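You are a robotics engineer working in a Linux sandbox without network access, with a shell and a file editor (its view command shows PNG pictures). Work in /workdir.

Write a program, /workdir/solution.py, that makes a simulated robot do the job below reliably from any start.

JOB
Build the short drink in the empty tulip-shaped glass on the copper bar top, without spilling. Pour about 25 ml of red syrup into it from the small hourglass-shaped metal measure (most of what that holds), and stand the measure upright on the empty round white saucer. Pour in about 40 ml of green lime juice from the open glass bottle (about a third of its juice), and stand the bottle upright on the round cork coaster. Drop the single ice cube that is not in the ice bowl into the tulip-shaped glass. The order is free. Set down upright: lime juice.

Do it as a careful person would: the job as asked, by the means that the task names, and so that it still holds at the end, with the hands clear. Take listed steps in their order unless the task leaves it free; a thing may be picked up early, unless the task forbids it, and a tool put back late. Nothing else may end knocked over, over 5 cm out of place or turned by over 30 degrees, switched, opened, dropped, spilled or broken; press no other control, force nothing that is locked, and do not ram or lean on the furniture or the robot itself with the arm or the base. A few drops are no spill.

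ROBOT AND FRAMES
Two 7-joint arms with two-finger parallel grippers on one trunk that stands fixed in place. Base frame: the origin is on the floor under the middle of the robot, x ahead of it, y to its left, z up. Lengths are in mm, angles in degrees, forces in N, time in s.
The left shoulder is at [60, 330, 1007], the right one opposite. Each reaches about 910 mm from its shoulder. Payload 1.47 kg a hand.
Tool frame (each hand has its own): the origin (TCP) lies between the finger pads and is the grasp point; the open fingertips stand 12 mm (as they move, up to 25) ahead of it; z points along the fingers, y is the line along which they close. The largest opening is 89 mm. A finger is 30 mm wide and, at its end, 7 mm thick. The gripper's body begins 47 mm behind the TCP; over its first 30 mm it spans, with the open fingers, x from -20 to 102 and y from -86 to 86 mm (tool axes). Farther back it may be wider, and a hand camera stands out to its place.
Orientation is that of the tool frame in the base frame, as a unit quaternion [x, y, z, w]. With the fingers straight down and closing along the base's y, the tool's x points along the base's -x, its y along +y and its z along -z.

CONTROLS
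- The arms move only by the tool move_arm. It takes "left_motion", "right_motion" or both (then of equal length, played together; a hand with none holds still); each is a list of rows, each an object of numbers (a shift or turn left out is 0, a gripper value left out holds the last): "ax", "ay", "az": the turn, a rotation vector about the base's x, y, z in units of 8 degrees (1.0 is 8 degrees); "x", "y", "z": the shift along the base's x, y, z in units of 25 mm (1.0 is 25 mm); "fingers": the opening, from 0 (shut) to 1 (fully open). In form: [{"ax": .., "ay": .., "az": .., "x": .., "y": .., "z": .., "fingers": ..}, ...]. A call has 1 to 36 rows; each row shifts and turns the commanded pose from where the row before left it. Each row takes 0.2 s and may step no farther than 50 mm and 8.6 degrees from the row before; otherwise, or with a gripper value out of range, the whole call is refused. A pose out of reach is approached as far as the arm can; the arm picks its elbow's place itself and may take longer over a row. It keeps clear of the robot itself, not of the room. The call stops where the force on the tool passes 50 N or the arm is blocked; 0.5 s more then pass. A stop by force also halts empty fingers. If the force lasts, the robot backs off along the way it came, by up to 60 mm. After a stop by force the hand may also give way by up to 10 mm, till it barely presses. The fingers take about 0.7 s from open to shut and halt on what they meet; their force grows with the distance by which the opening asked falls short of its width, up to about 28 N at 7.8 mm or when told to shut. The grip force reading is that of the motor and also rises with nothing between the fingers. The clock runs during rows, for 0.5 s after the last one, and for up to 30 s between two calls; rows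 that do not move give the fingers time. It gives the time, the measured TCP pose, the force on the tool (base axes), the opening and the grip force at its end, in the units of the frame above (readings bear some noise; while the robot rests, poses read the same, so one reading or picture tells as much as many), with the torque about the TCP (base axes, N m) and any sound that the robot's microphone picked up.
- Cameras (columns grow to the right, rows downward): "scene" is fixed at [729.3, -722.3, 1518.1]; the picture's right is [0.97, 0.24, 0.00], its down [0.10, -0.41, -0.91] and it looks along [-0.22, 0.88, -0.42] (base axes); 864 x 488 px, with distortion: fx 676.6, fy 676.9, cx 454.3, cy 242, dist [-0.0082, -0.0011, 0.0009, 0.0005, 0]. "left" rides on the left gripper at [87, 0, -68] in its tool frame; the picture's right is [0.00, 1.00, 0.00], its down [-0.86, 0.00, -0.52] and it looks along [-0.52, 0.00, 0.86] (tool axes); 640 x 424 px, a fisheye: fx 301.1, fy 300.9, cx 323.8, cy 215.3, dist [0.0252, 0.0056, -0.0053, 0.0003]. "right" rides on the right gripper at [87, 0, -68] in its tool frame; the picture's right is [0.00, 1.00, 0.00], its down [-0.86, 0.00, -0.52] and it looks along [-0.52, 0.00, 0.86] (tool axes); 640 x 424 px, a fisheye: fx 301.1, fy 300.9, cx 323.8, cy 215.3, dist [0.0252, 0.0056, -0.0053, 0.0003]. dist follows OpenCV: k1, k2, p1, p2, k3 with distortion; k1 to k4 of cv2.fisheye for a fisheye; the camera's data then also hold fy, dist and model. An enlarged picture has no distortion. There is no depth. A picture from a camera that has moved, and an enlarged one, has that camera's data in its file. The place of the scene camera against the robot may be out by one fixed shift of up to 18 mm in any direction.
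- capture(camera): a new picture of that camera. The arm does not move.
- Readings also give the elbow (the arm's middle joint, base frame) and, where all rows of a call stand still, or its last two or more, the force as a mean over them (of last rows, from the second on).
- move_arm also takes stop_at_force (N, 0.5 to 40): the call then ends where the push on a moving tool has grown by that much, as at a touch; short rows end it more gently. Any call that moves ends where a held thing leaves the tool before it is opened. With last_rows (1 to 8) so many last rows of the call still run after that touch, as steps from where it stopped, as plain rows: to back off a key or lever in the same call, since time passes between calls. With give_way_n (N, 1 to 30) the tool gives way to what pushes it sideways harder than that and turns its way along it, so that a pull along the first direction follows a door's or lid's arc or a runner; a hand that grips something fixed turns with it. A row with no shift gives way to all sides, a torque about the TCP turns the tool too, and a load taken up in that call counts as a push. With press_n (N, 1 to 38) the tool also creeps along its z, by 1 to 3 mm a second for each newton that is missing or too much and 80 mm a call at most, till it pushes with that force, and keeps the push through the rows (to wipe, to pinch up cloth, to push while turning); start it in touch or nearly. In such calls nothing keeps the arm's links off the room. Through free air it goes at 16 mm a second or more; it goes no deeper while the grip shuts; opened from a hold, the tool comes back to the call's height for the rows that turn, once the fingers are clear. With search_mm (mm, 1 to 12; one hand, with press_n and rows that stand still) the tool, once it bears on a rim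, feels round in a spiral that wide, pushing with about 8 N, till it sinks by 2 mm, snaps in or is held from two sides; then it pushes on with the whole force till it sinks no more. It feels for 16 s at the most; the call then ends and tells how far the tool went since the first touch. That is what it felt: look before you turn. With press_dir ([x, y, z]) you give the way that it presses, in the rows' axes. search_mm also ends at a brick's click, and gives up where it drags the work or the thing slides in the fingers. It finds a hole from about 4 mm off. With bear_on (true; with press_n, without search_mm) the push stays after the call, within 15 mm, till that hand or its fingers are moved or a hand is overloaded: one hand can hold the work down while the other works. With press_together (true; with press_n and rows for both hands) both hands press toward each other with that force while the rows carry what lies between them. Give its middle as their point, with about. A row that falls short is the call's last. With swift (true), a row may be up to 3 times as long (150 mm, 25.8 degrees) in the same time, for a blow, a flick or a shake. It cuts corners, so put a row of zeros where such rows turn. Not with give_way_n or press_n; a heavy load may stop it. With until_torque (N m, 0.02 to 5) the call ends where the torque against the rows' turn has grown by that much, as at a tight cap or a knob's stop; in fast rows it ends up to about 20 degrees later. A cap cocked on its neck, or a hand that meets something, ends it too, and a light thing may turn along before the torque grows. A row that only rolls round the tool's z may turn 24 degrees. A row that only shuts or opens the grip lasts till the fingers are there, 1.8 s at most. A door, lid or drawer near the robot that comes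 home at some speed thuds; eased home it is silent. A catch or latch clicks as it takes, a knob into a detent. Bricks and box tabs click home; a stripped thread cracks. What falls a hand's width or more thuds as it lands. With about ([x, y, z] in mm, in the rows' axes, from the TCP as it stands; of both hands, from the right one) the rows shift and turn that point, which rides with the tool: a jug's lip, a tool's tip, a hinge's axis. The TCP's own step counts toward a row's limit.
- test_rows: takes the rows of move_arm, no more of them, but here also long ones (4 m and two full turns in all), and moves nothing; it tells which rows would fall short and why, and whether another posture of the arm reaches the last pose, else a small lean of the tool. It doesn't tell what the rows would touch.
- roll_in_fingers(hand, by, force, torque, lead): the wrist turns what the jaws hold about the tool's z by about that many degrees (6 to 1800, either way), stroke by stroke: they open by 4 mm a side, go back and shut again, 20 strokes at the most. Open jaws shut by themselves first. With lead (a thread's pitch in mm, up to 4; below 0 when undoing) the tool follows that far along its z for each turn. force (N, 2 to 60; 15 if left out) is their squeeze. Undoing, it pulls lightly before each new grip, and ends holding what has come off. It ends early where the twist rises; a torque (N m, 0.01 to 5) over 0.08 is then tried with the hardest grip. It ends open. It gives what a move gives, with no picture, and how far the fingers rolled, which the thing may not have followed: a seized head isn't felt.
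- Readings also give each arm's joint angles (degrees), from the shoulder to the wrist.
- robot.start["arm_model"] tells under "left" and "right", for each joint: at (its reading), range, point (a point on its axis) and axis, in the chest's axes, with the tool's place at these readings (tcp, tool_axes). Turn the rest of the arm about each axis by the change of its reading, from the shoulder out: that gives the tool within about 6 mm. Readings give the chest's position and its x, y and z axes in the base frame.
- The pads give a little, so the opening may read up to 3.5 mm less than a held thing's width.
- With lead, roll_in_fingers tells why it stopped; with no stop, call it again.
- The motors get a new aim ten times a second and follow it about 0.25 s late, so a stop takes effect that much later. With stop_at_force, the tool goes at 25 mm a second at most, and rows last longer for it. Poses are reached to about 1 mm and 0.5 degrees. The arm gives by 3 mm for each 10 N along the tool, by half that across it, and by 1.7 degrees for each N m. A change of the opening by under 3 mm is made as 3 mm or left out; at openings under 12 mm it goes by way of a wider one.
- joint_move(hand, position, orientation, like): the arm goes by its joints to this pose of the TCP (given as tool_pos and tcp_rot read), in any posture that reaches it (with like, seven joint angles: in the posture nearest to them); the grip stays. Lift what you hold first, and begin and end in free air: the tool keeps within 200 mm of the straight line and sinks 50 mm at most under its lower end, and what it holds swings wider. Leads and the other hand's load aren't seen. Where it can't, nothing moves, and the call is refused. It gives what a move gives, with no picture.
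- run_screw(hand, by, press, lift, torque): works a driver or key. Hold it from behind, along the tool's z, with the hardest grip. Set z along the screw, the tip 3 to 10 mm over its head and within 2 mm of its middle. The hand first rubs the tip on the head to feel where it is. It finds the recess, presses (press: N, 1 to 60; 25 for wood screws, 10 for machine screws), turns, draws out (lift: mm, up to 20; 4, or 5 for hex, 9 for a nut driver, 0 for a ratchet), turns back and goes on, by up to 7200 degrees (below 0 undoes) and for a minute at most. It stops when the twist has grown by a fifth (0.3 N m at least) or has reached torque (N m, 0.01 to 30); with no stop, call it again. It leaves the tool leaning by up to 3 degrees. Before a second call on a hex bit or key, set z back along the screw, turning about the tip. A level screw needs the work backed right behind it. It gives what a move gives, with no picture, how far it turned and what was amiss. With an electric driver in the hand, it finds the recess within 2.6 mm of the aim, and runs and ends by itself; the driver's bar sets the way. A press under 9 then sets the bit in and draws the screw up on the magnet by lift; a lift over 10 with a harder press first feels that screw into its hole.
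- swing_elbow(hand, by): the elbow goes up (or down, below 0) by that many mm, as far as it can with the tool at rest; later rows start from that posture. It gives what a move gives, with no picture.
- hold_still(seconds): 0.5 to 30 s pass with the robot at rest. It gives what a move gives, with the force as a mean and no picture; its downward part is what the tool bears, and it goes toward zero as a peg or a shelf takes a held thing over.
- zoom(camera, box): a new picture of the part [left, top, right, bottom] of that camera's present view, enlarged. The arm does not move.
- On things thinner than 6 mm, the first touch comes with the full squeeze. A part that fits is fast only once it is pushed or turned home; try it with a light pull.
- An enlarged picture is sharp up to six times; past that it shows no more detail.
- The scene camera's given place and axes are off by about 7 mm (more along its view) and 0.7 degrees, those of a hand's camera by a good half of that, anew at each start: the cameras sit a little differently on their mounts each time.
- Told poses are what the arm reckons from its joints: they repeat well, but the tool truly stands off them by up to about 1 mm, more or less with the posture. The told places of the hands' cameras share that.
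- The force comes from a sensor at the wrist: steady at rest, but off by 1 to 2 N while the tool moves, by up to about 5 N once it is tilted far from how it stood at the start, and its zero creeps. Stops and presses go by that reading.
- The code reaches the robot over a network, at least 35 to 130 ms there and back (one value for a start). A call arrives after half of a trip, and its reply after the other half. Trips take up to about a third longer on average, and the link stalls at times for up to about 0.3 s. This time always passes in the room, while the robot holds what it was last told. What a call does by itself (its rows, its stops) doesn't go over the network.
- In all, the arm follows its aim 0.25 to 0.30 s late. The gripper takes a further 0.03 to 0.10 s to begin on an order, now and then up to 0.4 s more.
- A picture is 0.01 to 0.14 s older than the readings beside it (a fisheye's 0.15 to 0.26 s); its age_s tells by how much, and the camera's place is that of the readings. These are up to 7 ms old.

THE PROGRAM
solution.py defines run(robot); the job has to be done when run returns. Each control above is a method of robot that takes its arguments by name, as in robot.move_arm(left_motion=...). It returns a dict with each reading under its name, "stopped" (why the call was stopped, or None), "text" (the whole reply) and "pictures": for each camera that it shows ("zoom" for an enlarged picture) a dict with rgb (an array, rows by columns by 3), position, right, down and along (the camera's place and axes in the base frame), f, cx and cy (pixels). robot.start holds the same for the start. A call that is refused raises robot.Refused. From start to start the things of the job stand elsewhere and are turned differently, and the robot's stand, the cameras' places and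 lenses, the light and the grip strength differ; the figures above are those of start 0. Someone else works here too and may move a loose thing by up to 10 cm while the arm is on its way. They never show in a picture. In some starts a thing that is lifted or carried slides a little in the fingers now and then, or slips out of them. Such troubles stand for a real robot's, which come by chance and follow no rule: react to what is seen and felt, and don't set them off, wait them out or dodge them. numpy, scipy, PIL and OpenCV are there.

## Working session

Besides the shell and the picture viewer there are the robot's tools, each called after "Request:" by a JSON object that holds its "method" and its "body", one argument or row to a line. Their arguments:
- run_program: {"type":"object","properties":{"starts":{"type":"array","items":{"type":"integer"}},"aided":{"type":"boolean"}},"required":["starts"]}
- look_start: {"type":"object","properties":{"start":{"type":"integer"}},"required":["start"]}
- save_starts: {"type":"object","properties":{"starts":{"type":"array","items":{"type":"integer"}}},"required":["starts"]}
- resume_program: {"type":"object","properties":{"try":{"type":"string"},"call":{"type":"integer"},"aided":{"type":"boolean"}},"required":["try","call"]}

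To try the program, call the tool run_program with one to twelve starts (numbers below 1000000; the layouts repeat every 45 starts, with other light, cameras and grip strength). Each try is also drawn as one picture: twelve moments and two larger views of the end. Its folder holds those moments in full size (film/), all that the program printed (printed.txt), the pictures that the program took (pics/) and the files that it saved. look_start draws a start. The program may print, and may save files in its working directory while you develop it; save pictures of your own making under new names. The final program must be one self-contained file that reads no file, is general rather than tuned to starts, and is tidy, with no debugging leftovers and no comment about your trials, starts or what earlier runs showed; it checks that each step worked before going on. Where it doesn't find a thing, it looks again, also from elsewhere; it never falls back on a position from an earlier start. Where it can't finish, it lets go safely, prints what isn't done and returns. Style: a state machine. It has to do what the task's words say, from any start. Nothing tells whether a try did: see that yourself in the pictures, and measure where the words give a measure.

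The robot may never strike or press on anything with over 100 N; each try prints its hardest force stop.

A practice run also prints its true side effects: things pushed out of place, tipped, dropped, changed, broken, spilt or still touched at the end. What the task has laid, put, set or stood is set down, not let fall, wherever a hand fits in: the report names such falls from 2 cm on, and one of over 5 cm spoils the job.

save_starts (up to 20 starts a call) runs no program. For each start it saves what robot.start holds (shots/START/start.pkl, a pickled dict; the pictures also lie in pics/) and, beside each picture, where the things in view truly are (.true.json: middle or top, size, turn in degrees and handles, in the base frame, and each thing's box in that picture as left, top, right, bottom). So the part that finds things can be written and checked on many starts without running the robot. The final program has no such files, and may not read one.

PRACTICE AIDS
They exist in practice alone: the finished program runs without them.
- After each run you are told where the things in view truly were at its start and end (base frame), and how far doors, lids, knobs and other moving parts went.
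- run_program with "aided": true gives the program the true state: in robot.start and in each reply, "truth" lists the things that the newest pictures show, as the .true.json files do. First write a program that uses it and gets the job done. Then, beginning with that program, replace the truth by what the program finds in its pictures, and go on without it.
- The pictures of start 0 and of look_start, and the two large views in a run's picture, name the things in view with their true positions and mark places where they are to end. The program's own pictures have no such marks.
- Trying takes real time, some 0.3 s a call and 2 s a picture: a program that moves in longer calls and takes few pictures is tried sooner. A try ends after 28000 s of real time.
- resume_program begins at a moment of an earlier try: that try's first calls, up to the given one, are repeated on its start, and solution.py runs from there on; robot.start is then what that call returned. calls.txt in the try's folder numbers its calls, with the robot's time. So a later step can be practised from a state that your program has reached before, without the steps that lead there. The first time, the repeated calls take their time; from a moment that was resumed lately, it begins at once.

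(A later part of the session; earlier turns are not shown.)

View /workdir/view/a.png

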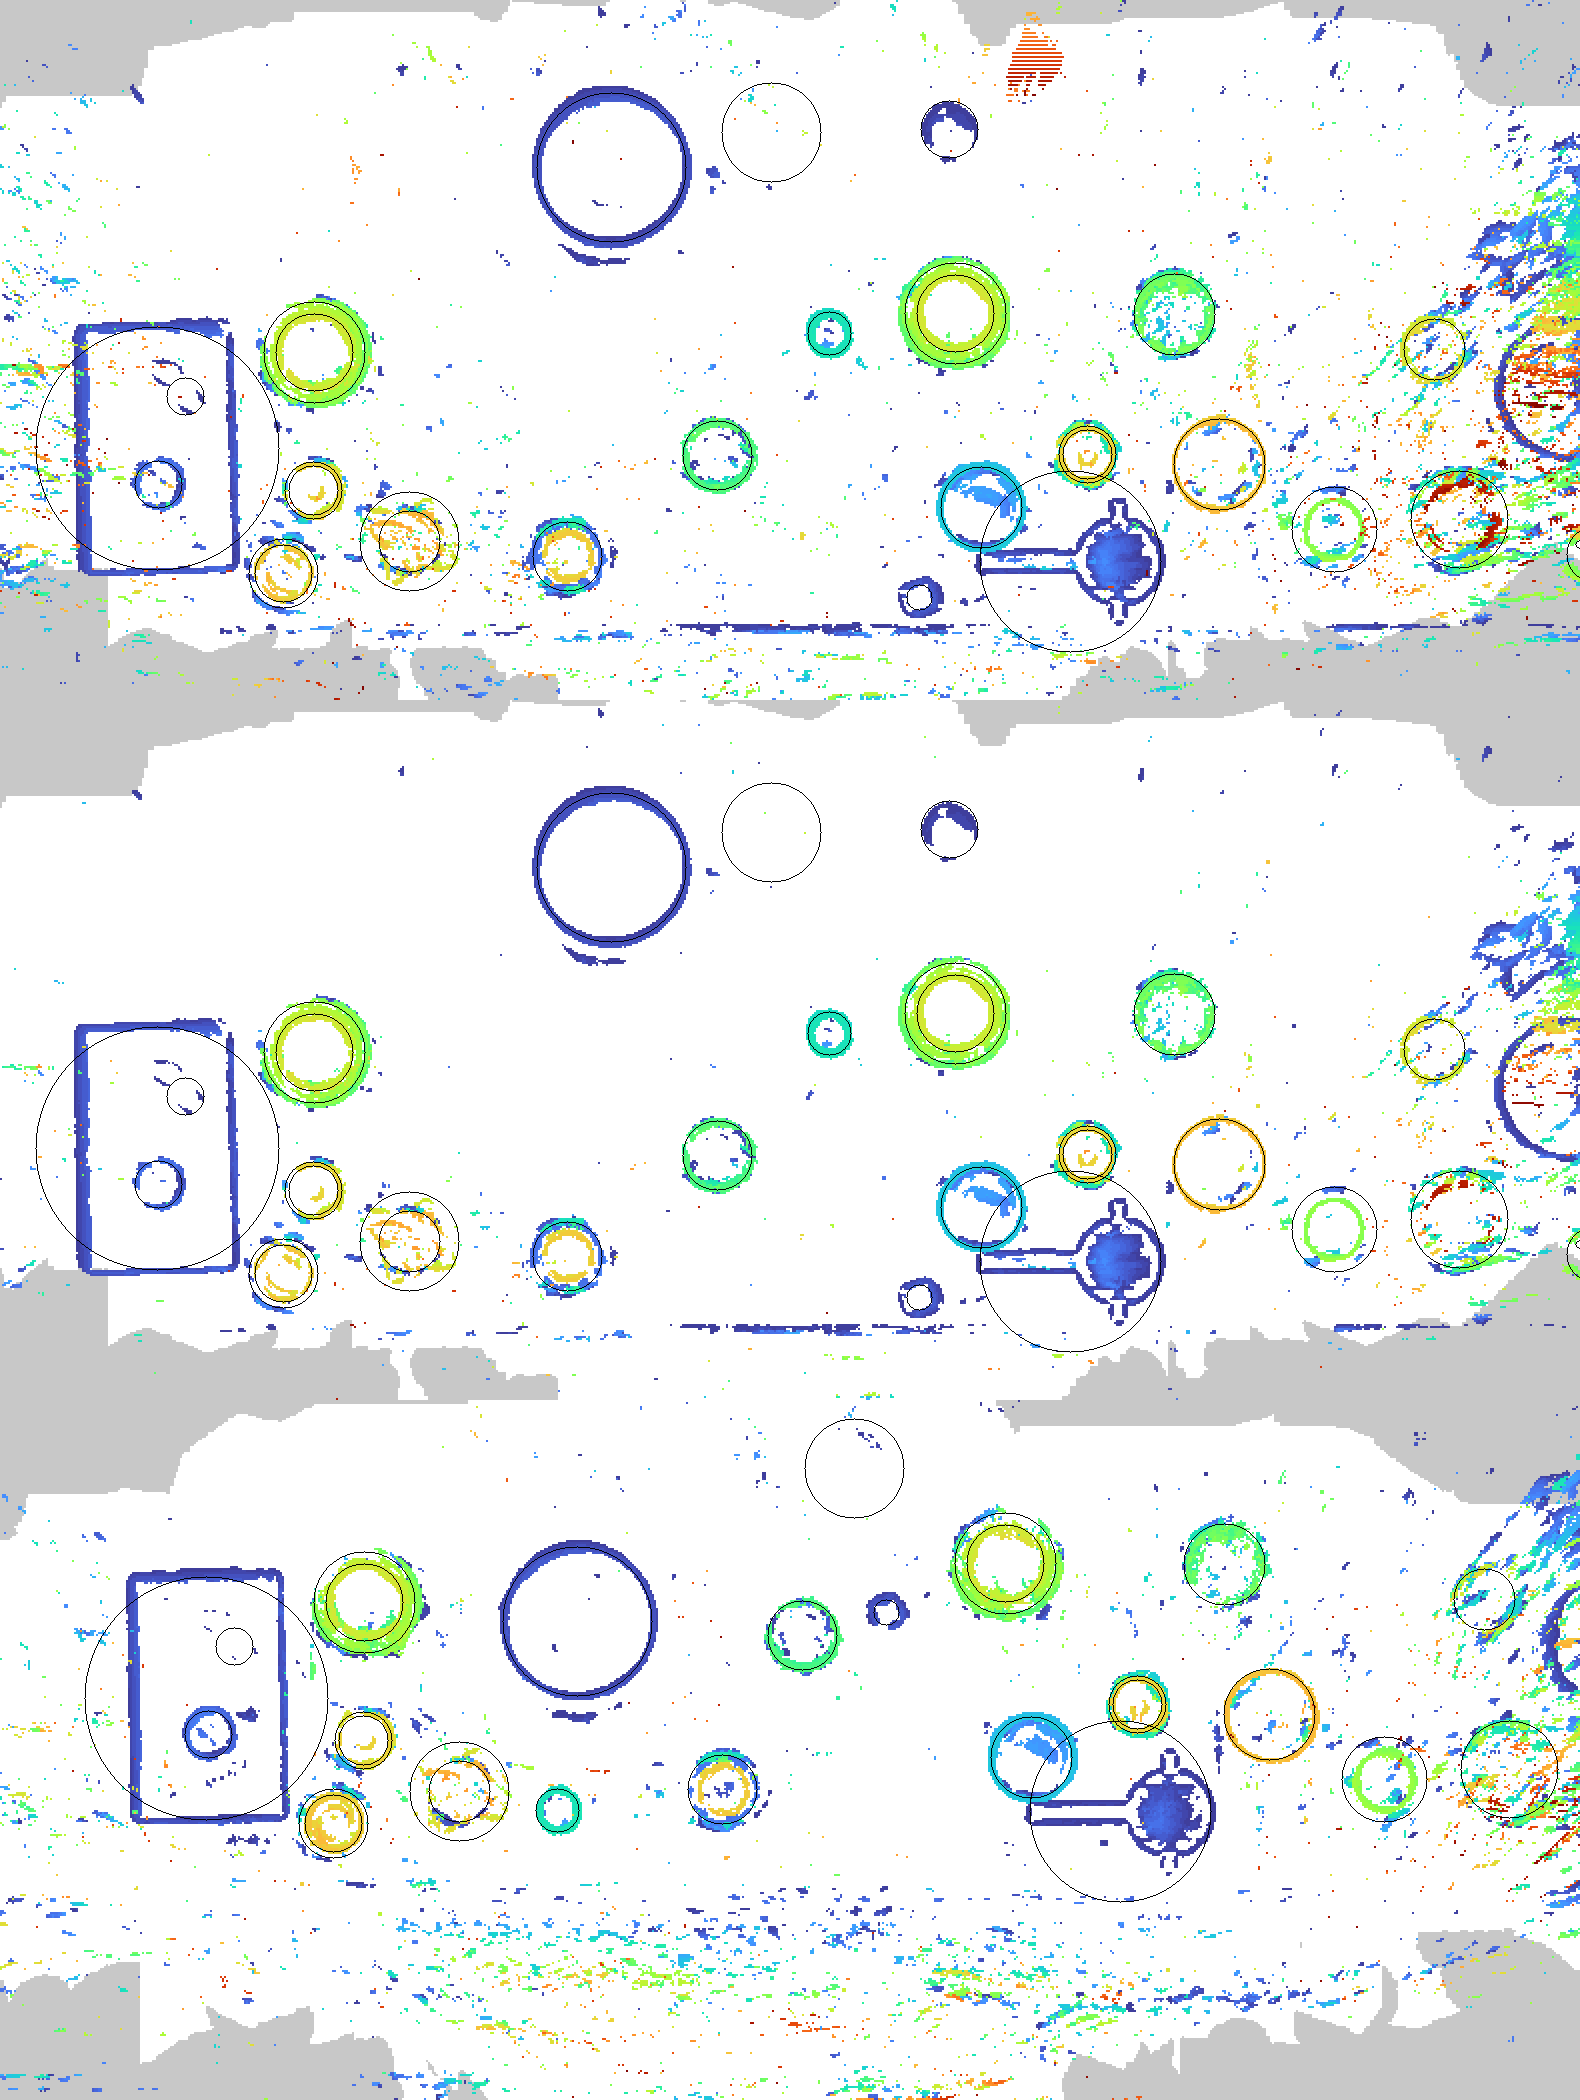

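```bash
cd /workdir; ls; wc -l parts/* dev/*.py; cat parts/a_head.py parts/b_things.py parts/c_arm.py
```

```text
dev
parts
pics
runs
shots
solution.py
start0
view
    79 parts/a_head.py
   155 parts/b_things.py
   205 parts/c_arm.py
   353 parts/d_plan.py
   171 parts/e_rig.py
   174 parts/f_view.py
   135 parts/g_survey.py
    37 dev/base.py
     8 dev/build.py
    34 dev/cam.py
    23 dev/carve.py
    29 dev/carve2.py
     8 dev/crop.py
    13 dev/draw.py
    37 dev/env.py
    38 dev/hull.py
    12 dev/ikfit.py
    38 dev/kin.py
    26 dev/lay.py
    15 dev/lay2.py
    13 dev/mont.py
    22 dev/nullfit.py
    20 dev/nullfit2.py
    23 dev/offplan.py
    21 dev/p.py
    10 dev/shots.py
    23 dev/static.py
    72 dev/x_common.py
    13 dev/x_e1.py
    22 dev/x_e2.py
    18 dev/x_e3.py
    37 dev/x_exp.py
    39 dev/x_null.py
   114 dev/x_pour.py
     6 dev/x_resume1.py
    29 dev/x_shoot.py
  2072 total
"""Builds a short drink: syrup from the measure, lime juice from the bottle, one ice cube.

The hand cameras survey the bar top, a sampling planner picks the arm, the grasp and the way
for each step, and the free hand watches the level in the glass while the other one pours.
Lengths are in mm, volumes in ml, angles in degrees (joint angles in radians).
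"""
import heapq
import itertools
from dataclasses import dataclass, replace
from functools import cached_property

import cv2
import numpy as np
from scipy import ndimage, optimize
from scipy.spatial import cKDTree
from scipy.spatial.transform import Rotation

HANDS = ("left", "right")
OTHER = dict(zip(HANDS, HANDS[::-1]))
TABLE = 940.0                       # height of the bar top
TABLE_FRONT = 310.0                 # nothing of the bar lies nearer to the robot
TALLEST = 265.0                     # nothing on the bar top is taller
STAND_HEIGHT = 6.0                  # of the coaster, and of the well of the saucer
UP = np.array([0.0, 0.0, 1.0])
MAX_OPENING = 89.0


class Trouble(Exception):
    """A step did not work out."""


# ---------------------------------------------------------------- geometry

def unit(v):
    return v / np.linalg.norm(v, axis=-1, keepdims=True)


def heading(yaw, pitch=0.0):
    """Unit vectors with this compass direction that point `pitch` below the level."""
    a, p = np.broadcast_arrays(np.radians(yaw), np.radians(pitch))
    return np.stack([np.cos(a) * np.cos(p), np.sin(a) * np.cos(p), -np.sin(p)], -1)


def bearing(v):
    return np.degrees(np.arctan2(v[..., 1], v[..., 0]))


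def wrap(angle):
    return (angle + 180.0) % 360.0 - 180.0


def tool_axes(yaw, pitch):
    """Tool orientation: fingers along the heading, closing level, camera on top."""
    z, x = heading(yaw, pitch), heading(yaw, np.asarray(pitch) - 90.0)
    return np.stack([x, np.cross(z, x), z], -1)


def turn(rotvec):
    """Rotation matrices of rotation vectors given in degrees."""
    rotvec = np.asarray(rotvec, float)
    flat = Rotation.from_rotvec(rotvec.reshape(-1, 3), degrees=True).as_matrix()
    return flat.reshape(rotvec.shape + (3,))


def turn_between(start, end):
    """Rotation vectors (degrees, base axes) that take one orientation to the other."""
    m = end @ np.swapaxes(start, -1, -2)
    return Rotation.from_matrix(m.reshape(-1, 3, 3)).as_rotvec(degrees=True).reshape(m.shape[:-1])


def apply(matrix, v):
    return (matrix @ v[..., None])[..., 0]


def on_table(xy, height=0.0):
    xy = np.asarray(xy, float)
    return np.concatenate([xy, np.zeros(xy.shape[:-1] + (1,)) + TABLE + height], -1)


# ---------------------------------------------------------------- the things of the job

@dataclass(frozen=True)
class Shape:
    """A thing that is round about its upright axis; profiles are (height, radius) pairs."""
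    outside: tuple
    inside: tuple = ()

    @property
    def height(self):
        return self.outside[-1][0]

    @property
    def radius(self):
        return max(r for _, r in self.outside)

    @property
    def rim(self):
        return self.outside[-1][1]

    def radius_at(self, z):
        return np.interp(z, *np.transpose(self.outside))

    def bore_at(self, z):
        return np.interp(z, *np.transpose(self.inside))

    def _slices(self):
        edges = np.linspace(self.inside[0][0], self.height, 401)
        z = (edges[1:] + edges[:-1]) / 2
        return edges, z, self.bore_at(z), edges[1] - edges[0]

    def volume_at(self, level):
        edges, _, r, dz = self._slices()
        return np.interp(level, edges, np.r_[0, np.cumsum(np.pi * r * r * dz)]) / 1000

    def level_of(self, volume):
        edges = self._slices()[0]
        return np.interp(volume, self.volume_at(edges), edges)

    def holds(self, tilt):
        """What stays inside at this tilt."""
        _, z, r, dz = self._slices()
        slope = np.tan(np.radians(np.clip(tilt, 0.01, 89.99)))
        dry = np.clip((self.inside[-1][1] - (self.height - z) / slope) / r, -1, 1)
        return float(np.sum(r * r * (np.arccos(dry) - dry * np.sqrt(1 - dry * dry))) * dz / 1000)

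    def tilt_for(self, volume):
        """The tilt at which this much stays inside."""
        tilts = np.arange(90.0, -0.1, -0.25)
        return float(np.interp(volume, [self.holds(t) for t in tilts], tilts))

    def skin(self, spacing, around):
        """Points on the outside, from the middle of the foot, with the axis as z."""
        z = np.linspace(0, self.height, int(np.ceil(self.height / spacing)) + 1)[:, None, None]
        rings = self.radius_at(z) * heading(np.arange(around) * 360.0 / around) + z * UP
        return np.r_[np.zeros((1, 3)), rings.reshape(-1, 3)]

    def lines(self, eye):
        """Points and directions of the lines that it shows to an eye: its rim, its foot and its two sides."""
        points, directions = [], []
        for z, radius in (self.outside[-1], self.outside[0]):
            angles = np.linspace(0, 360, int(2.5 * radius), endpoint=False)
            points.append(radius * heading(angles) + z * UP)
            directions.append(heading(angles + 90.0))
        z = np.arange(2.0, self.height - 1.0, 3.0)
        radius, slope = self.radius_at(z), self.radius_at(z + 0.5) - self.radius_at(z - 0.5)
        cosine = (radius + slope * (eye[2] - z)) / np.hypot(*eye[:2])
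        z, radius, slope, cosine = (values[np.abs(cosine) < 0.9, None] for values in (z, radius, slope, cosine))
        for side in (-1, 1):
            out = heading(bearing(eye) + side * np.degrees(np.arccos(cosine[:, 0])))
            points.append(radius * out + z * UP)
            directions.append(slope * out + UP)
        return np.concatenate(points), np.concatenate(directions)

    @cached_property
    def _distances(self):
        out, z = np.meshgrid(np.arange(200.0), np.arange(300.0), indexing="ij")
        free = (z > self.height) | (out > self.radius_at(z))
        cavity = (z > self.inside[0][0]) & (out < self.bore_at(z) - 0.5) if self.inside else False
        return [ndimage.distance_transform_edt(mask).astype(np.float32) for mask in (free, free | cavity)]

    def distance(self, foot, points, hollow=False):
        """How far points are from this thing, as a solid or as a vessel, with its foot at that place."""
        out = np.hypot(points[..., 0] - foot[0], points[..., 1] - foot[1])
        return self._distances[hollow][np.minimum(out + 0.5, 199).astype(np.int32),
                                       np.clip(points[..., 2] - foot[2] + 0.5, 0, 299).astype(np.int32)]


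class Cube(Shape):
    """A cube, which counts as round where only the room that it takes matters."""

    def lines(self, eye):
        half, steps = self.height / 2, np.linspace(-0.8, 0.8, 12)[:, None]
        points, directions = [], []
        for a, b in itertools.combinations(np.r_[np.eye(3), -np.eye(3)], 2):
            if a @ b == 0 and max((eye - half * UP) @ a, (eye - half * UP) @ b) > half:
                points.append(half * (UP + a + b + steps * np.cross(a, b)))
                directions.append(np.tile(np.cross(a, b), (len(steps), 1)))
        return np.concatenate(points), np.concatenate(directions)


SHAPES = {
    "glass": Shape(((0, 23), (6, 24), (12, 30), (22, 34), (40, 31.5), (68, 25), (86, 27), (110, 35)),
                   ((8, 20), (13, 28), (22, 32), (40, 29.5), (68, 23), (86, 25), (110, 33.3))),
    "measure": Shape(((0, 19.5), (31, 9), (34, 9), (88, 22)), ((35, 8.2), (88, 21.2))),
    "bottle": Shape(((0, 35.5), (79, 35.5), (148, 22.5), (155, 25), (169, 25)),
                    ((5, 33.3), (79, 33.3), (148, 20.3), (155, 22), (169, 22))),
    "cube": Cube(((0, 17), (25, 17))),
    "coaster": Shape(((0, 50), (6, 50))),
    "saucer": Shape(((0, 35), (20, 75)), ((6, 31), (20, 72))),
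}


@dataclass(frozen=True)
class Grip:
    """A way to hold a thing. Pairs are ranges that the planner draws from."""
    lowest: tuple       # height on the thing of the lower edge of the pads
    pitch: tuple        # how far the fingers point below the level
    ahead: tuple        # how far the thing's axis lies ahead of the TCP
    opening: tuple      # of the fingers on their way in
    width: float        # of the thing between the pads
    cost: float         # of choosing it
    suits: bool = True  # whether the thing's task can be done in this hold, or it can only be moved


@dataclass(frozen=True)
class Pour:
    """What is poured from a vessel, and how."""
    amount: float
    most_tilt: float
    sides: dict         # ways that it may be tipped, from the heading of the fingers, with their costs
    lip_path: tuple     # (tilt, how far the lip is then short of the middle of the glass) pairs


@dataclass(frozen=True)
class Task:
    """Where a thing is to go, and how it can be held."""
    stand: str
    stand_heights: tuple    # range for the height of its foot, over that of the stand, when it is let go
    stand_slack: float      # how far from the middle of the stand it may be put
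    grips: tuple


POURS = {
    "measure": Pour(25.0, 62.0, {0.0: 0.0, -20.0: 0.7, 20.0: 0.7}, ((0, 0), (25, -3), (40, 0), (62, 8))),
    "bottle": Pour(40.0, 94.0, {-90.0: 0.0, 90.0: 0.0}, ((0, 10), (90, 10))),
}
TASKS = {
    "cube": Task("glass", (88.0, 112.0), 0.0, (Grip((8, 8), (45, 90), (10, 14), (46, 64), 26.0, 0.0),)),
    "measure": Task("saucer", (6.0, 6.0), 4.0, (Grip((64, 66), (8, 70), (7, 13), (58, 72), 43.0, 0.0),
                                                Grip((18.5, 18.5), (22, 40), (5, 12), (40, 66), 27.0, 6.0),
                                                Grip((66, 66), (60, 90), (6, 12), (58, 72), 43.0, 1.0, False))),
    "bottle": Task("coaster", (6.0, 6.0), 8.0, (Grip((38, 48), (9, 25), (4, 9), (89, 89), 71.0, 0.0),
                                                Grip((132, 132), (0, 90), (4, 11), (66, 80), 50.0, 1.0, False))),
}
# ---------------------------------------------------------------- the arms and the room they need

def fingertip(opening):
    """How far the fingertips stand ahead of the TCP."""
    return np.interp(opening, [22, 44, 71, 89], [25, 24, 19, 12])


def hand_balls(opening):
    """Centres (tool frame) and radii of balls that cover the hand at these openings."""
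    half, tip = np.asarray(opening, float) / 2, fingertip(opening)
    out, back = np.interp(opening, [0, 44, 89], [46, 64, 78]), np.interp(opening, [0, 44, 89], [-44, -51, -70])
    balls = [(94, 0, -83, 20), (60, 0, -106, 12), (0, 0, -160, 44), (-42, 0, -94, 17), (-42, 0, -108, 17)]
    for side in (-1, 1):
        balls += [(x, side * (half + y), tip - z, r) for x in (-9, 9) for y, z, r in ((5, 5, 6), (7, 21, 8))]
        balls += [(0, side * (half + 13), tip - 45, 14), (0, side * (half + 12 + out) / 2, (tip - 45 + back) / 2, 13),
                  (0, side * out, back, 11), (0, side * 22, -90, 31), (0, side * 14, -125, 36)]
        balls += [(x, side * y, z, 15) for x in (-10, 10) for y, z in ((13, -61), (39, -56))]
    centres = np.stack([np.stack(np.broadcast_arrays(x, y, z, half)[:3], -1) for x, y, z, _ in balls], -2)
    return centres.astype(float), np.array([ball[3] for ball in balls], float)


class Arm:
    """Kinematics of one arm, for many postures at once."""

    TURN_LENGTH = 200.0     # mm of error that a radian of error counts for
    # Balls that cover the links of the right arm: joint, place from it in the zero posture, radius.
    LINKS = np.array([
        (1, 0, 62, 10, 70), (1, 0, 66, 100, 66), (1, 0, 0, 150, 54), (1, 0, 0, 205, 54),
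        (2, 8, 4, -42, 55), (2, 52, 24, 0, 55),
        (3, 0, -30, 0, 54), (3, 0, -73, 0, 55), (3, -40, -72, 45, 55), (3, -76, -70, 84, 56), (3, -78, -8, 90, 56),
        (3, -78, 0, 142, 53), (3, -78, 0, 190, 52),
        (4, 0, -10, -112, 52), (4, 0, -46, -72, 48), (4, 0, -50, -30, 47), (4, 0, -48, 6, 48),
        (5, 0, 14, 0, 48), (5, -40, 10, 2, 48), (5, -76, 0, 4, 48), (5, -76, 0, 50, 45)])
    UPPER, OUTER = slice(0, 4), slice(12, 26)       # the balls of the upper arm, and from the wrist to the hand

    def __init__(self, model, chest, rng):
        self.rng = rng
        self.low, self.high = np.radians(model["range"]).T
        self.high[5] = min(self.high[5], np.radians(155.0))     # short of folding the hand onto the forearm
        self._take_as_zero(np.array(model["point"]) + chest, unit(np.array(model["axis"])), np.array(model["tcp"]) + chest,
                           Rotation.from_matrix(np.array(model["tool_axes"]).T).as_matrix())
        self._take_as_zero(*self.forward(-np.radians(model["at"])))
        self.shoulder = self.points[0]
        self.link_places = self.LINKS[:, 1:4] * [1.0, -np.sign(self.shoulder[1]), 1.0]      # the left arm is its mirror image
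        seeds = rng.uniform(self.low + 0.2, self.high - 0.2, (150000, 7))
        points, _, _, tool = self.forward(seeds)
        usable = (points[:, 3, 2] > self.shoulder[2] - 20) & (points[:, 6, 2] > TABLE) & (points[:, 6, 0] > 50)
        self.seeds = seeds[usable]
        self.seed_index = cKDTree(self._pose_key(points[usable, 6], tool[usable]))

    def _take_as_zero(self, points, axes, tcp, tool):
        self.points, self.axes, self.tcp, self.tool = points, axes, tcp, tool
        self.cross = np.cross(np.eye(3), axes[:, None])

    @staticmethod
    def _pose_key(flange, tool):
        return np.c_[flange - 97.0 * tool[:, :, 2], 150.0 * tool[:, :, 2], 60.0 * tool[:, :, 0]]

    def frames(self, q):
        """The point on each joint, and the orientation of the link behind it."""
        angle = q[..., None, None]
        rots = np.eye(3) + np.sin(angle) * self.cross + (1 - np.cos(angle)) * (self.cross @ self.cross)
        points = np.empty(q.shape + (3,))
        points[..., 0, :] = self.points[0]
        for i in range(1, 7):
            points[..., i, :] = points[..., i - 1, :] + rots[..., i - 1, :, :] @ (self.points[i] - self.points[i - 1])
            rots[..., i, :, :] = rots[..., i - 1, :, :] @ rots[..., i, :, :]
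        return points, rots

    def _tool_pose(self, points, rots):
        return points[..., 6, :] + rots[..., 6, :, :] @ (self.tcp - self.points[6]), rots[..., 6, :, :] @ self.tool

    def forward(self, q):
        """Joint points, joint axes, tool place and tool orientation."""
        points, rots = self.frames(q)
        return (points, apply(rots, self.axes), *self._tool_pose(points, rots))

    def step(self, q, place, rot, damping):
        """The least joint step toward a tool pose, and the error before it."""
        points, axes, tcp, tool = self.forward(q)
        twist = np.cross(np.swapaxes(tool, -1, -2), np.swapaxes(rot, -1, -2)).sum(-2) / 2
        sine = np.linalg.norm(twist, axis=-1, keepdims=True)
        angle = np.arctan2(sine, ((tool * rot).sum((-1, -2))[..., None] - 1) / 2)
        error = np.concatenate([place - tcp, self.TURN_LENGTH * twist * angle / np.maximum(sine, 1e-9)], -1)
        jac = np.concatenate([np.cross(axes, tcp[..., None, :] - points), self.TURN_LENGTH * axes], -1)
        gram = np.swapaxes(jac, -1, -2) @ jac + damping ** 2 * np.eye(6)
        return (jac @ np.linalg.solve(gram, error[..., None]))[..., 0], np.linalg.norm(error, axis=-1)

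    def swung(self, q, by):
        """The postures with the elbow swung a little, by so many degrees of joint travel, the tool at rest."""
        points, axes, tcp, _ = self.forward(q)
        jac = np.concatenate([np.cross(axes, tcp[..., None, :] - points), self.TURN_LENGTH * axes], -1)
        return q + np.radians(by) * np.linalg.svd(jac)[0][..., 6]

    @staticmethod
    def cramp(q):
        """A cost for postures that joint moves are loath to take: far folded, or with the upper arm plumb."""
        lean, fold = np.degrees(q[..., 1]), np.degrees(q[..., 3])
        return (np.maximum(fold - 150.0, 0) + np.maximum(10.0 - np.abs(lean), 0)) / 4.0

    def solve(self, place, rot, q=None):
        """Postures for tool poses, near q or else drawn by chance, and which of them are good."""
        if q is None:
            near = self.seed_index.query(self._pose_key(place - 150.0 * rot[:, :, 2], rot), k=12)[1]
            q = self.seeds[near[np.arange(len(near)), self.rng.integers(0, 12, len(near))]]
        for damping in [40.0] * 4 + [12.0] * 4 + [3.0] * 5:
            dq, error = self.step(q, place, rot, damping)
            dq *= np.minimum(1, 0.6 / np.maximum(np.abs(dq).max(-1, keepdims=True), 1e-9))
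            q = np.clip(q + dq, self.low + 0.15, self.high - 0.15)
        return q, error < 0.5

    def follow(self, q, places, rots):
        """The postures along tool paths, and the strain of each: 1 at a limit or a singular spot."""
        postures, strain = [], np.zeros(len(q))
        for i in range(places.shape[1]):
            before, errors = q, []
            for damping in (6.0, 3.0, 2.0):
                dq, error = self.step(q, places[:, i], rots[:, i], damping)
                q = q + np.clip(dq, -0.6, 0.6)
                errors.append(error)
            haste = np.abs(q - before).max(-1) * self.TURN_LENGTH / (errors[0] + 3.0)
            play = np.minimum(q - self.low, self.high - q).min(-1)
            strain = np.max([strain, haste / 6.0, errors[-1] / 3.0, np.exp((0.1 - play) / 0.15)], 0)
            postures.append(q)
        return np.stack(postures, 1), strain

    def body(self, q, opening):
        """Centres of the balls that cover the links and the hand, their radii, and the tool pose."""
        points, rots = self.frames(q)
        tcp, tool = self._tool_pose(points, rots)
        joint = self.LINKS[:, 0]
        links = points[..., joint, :] + apply(rots[..., joint, :, :], self.link_places)
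        hand, radii = hand_balls(opening)
        centres = np.concatenate([links, tcp[..., None, :] + hand @ np.swapaxes(tool, -1, -2)], -2)
        return centres, np.r_[self.LINKS[:, 4], radii], tcp, tool

    def outline(self, q):
        """Fewer, larger balls (x, y, z, radius) that cover the arm in these postures."""
        centres, radii, tcp, tool = self.body(q, MAX_OPENING)
        count = len(self.LINKS) + 3
        centres = np.concatenate([centres[..., :count, :], (tcp - 45 * tool[..., 2])[..., None, :]], -2)
        sizes = np.broadcast_to(np.r_[radii[:count], 85.0], centres.shape[:-1])
        return np.concatenate([centres, sizes[..., None]], -1)


@dataclass(frozen=True)
class Room:
    """What stands in the way of an arm."""
    field: np.ndarray           # distances to the clutter, on a grid
    things: dict                # the things of the job: where their feet are
    cube_yaw: float = 0.0
    other: np.ndarray = None    # the outline of the other arm

    CELL, FAR = 4.0, 110.0
    LOW, HIGH = np.array([200.0, -800.0, TABLE]), np.array([1120.0, 820.0, TABLE + 340])
    GRID = [np.arange(low, high, 4.0, dtype=np.float32) for low, high in zip(LOW, HIGH)]

    @classmethod
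    def field_of(cls, heights):
        """Distances to a height map that is laid on the grid."""
        field = np.full([len(axis) for axis in cls.GRID], cls.FAR, np.float32)
        for top in np.arange(10.0, heights.max() + 10, 10.0):
            aside = cv2.distanceTransform((heights <= top - 10).astype(np.uint8), cv2.DIST_L2, 5) * cls.CELL
            above = np.maximum(cls.GRID[2] - TABLE - top, 0).astype(np.float32)
            np.minimum(field, np.sqrt(np.minimum(aside, cls.FAR)[..., None] ** 2 + above ** 2), out=field)
        return field

    def without(self, *names):
        return replace(self, things={name: foot for name, foot in self.things.items() if name not in names})

    def distance(self, points):
        nearest = np.full(points.shape[:-1], self.FAR, np.float32)
        low = (points[..., 2] < TABLE + 300) & (points[..., 0] > self.LOW[0])
        points = points[low].astype(np.float32)
        index = np.clip(((points - self.LOW) / self.CELL + 0.5).astype(np.int32), 0, np.array(self.field.shape) - 1)
        found = self.field[tuple(index.T)]
        for name, foot in self.things.items():
            found = np.minimum(found, SHAPES[name].distance(foot, points))
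        nearest[low] = found
        return nearest

    def spare(self, arm, q, opening, load=None):
        """The least spare room of each posture; `load` are held points in the tool frame."""
        centres, radii, tcp, tool = arm.body(q, opening)
        link = np.arange(len(radii)) < len(arm.LINKS)
        x, y, z = np.moveaxis(centres, -1, 0)
        clutter = self.distance(centres) - radii - np.where(link, 8.0, 4.0)
        table = np.hypot(np.maximum(TABLE_FRONT - x, 0), np.maximum(z - TABLE, 0)) - radii
        post = np.minimum(np.minimum(np.hypot(x, y) - 70.0, z - 800.0), x + 165.0) - radii      # and the space behind
        x, y, z, outer = x[..., arm.OUTER], y[..., arm.OUTER], z[..., arm.OUTER], radii[arm.OUTER]
        stands = np.sqrt((x - 60.0) ** 2 + (np.abs(y) - 330.0) ** 2 + np.maximum(z - 1060.0, 0) ** 2) - 120.0 - outer
        fold = np.linalg.norm(centres[..., arm.OUTER, None, :] - centres[..., None, arm.UPPER, :], axis=-1)
        fold = (fold - radii[arm.UPPER]).min(-1) - outer - 8.0
        table = np.where(link, table - 8.0, 6.0 * (table - 2.0))
        spare = np.min([gaps.min(-1) for gaps in (clutter, table, post, stands, fold)], 0)
        if load is not None:
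            spare = np.minimum(spare, self.distance(tcp[..., None, :] + load @ np.swapaxes(tool, -1, -2)).min(-1) - 3.0)
        if self.other is not None:
            mine, theirs = arm.outline(q), self.other.reshape(-1, 4)
            squared = (mine[..., :3] ** 2).sum(-1)[..., None] + (theirs[:, :3] ** 2).sum(-1) - 2 * mine[..., :3] @ theirs[:, :3].T
            apart = (np.sqrt(np.maximum(squared, 0)) - theirs[:, 3]).min(-1) - mine[..., 3]
            spare = np.minimum(spare, apart.min(-1) - 25.0)
        return spare
```

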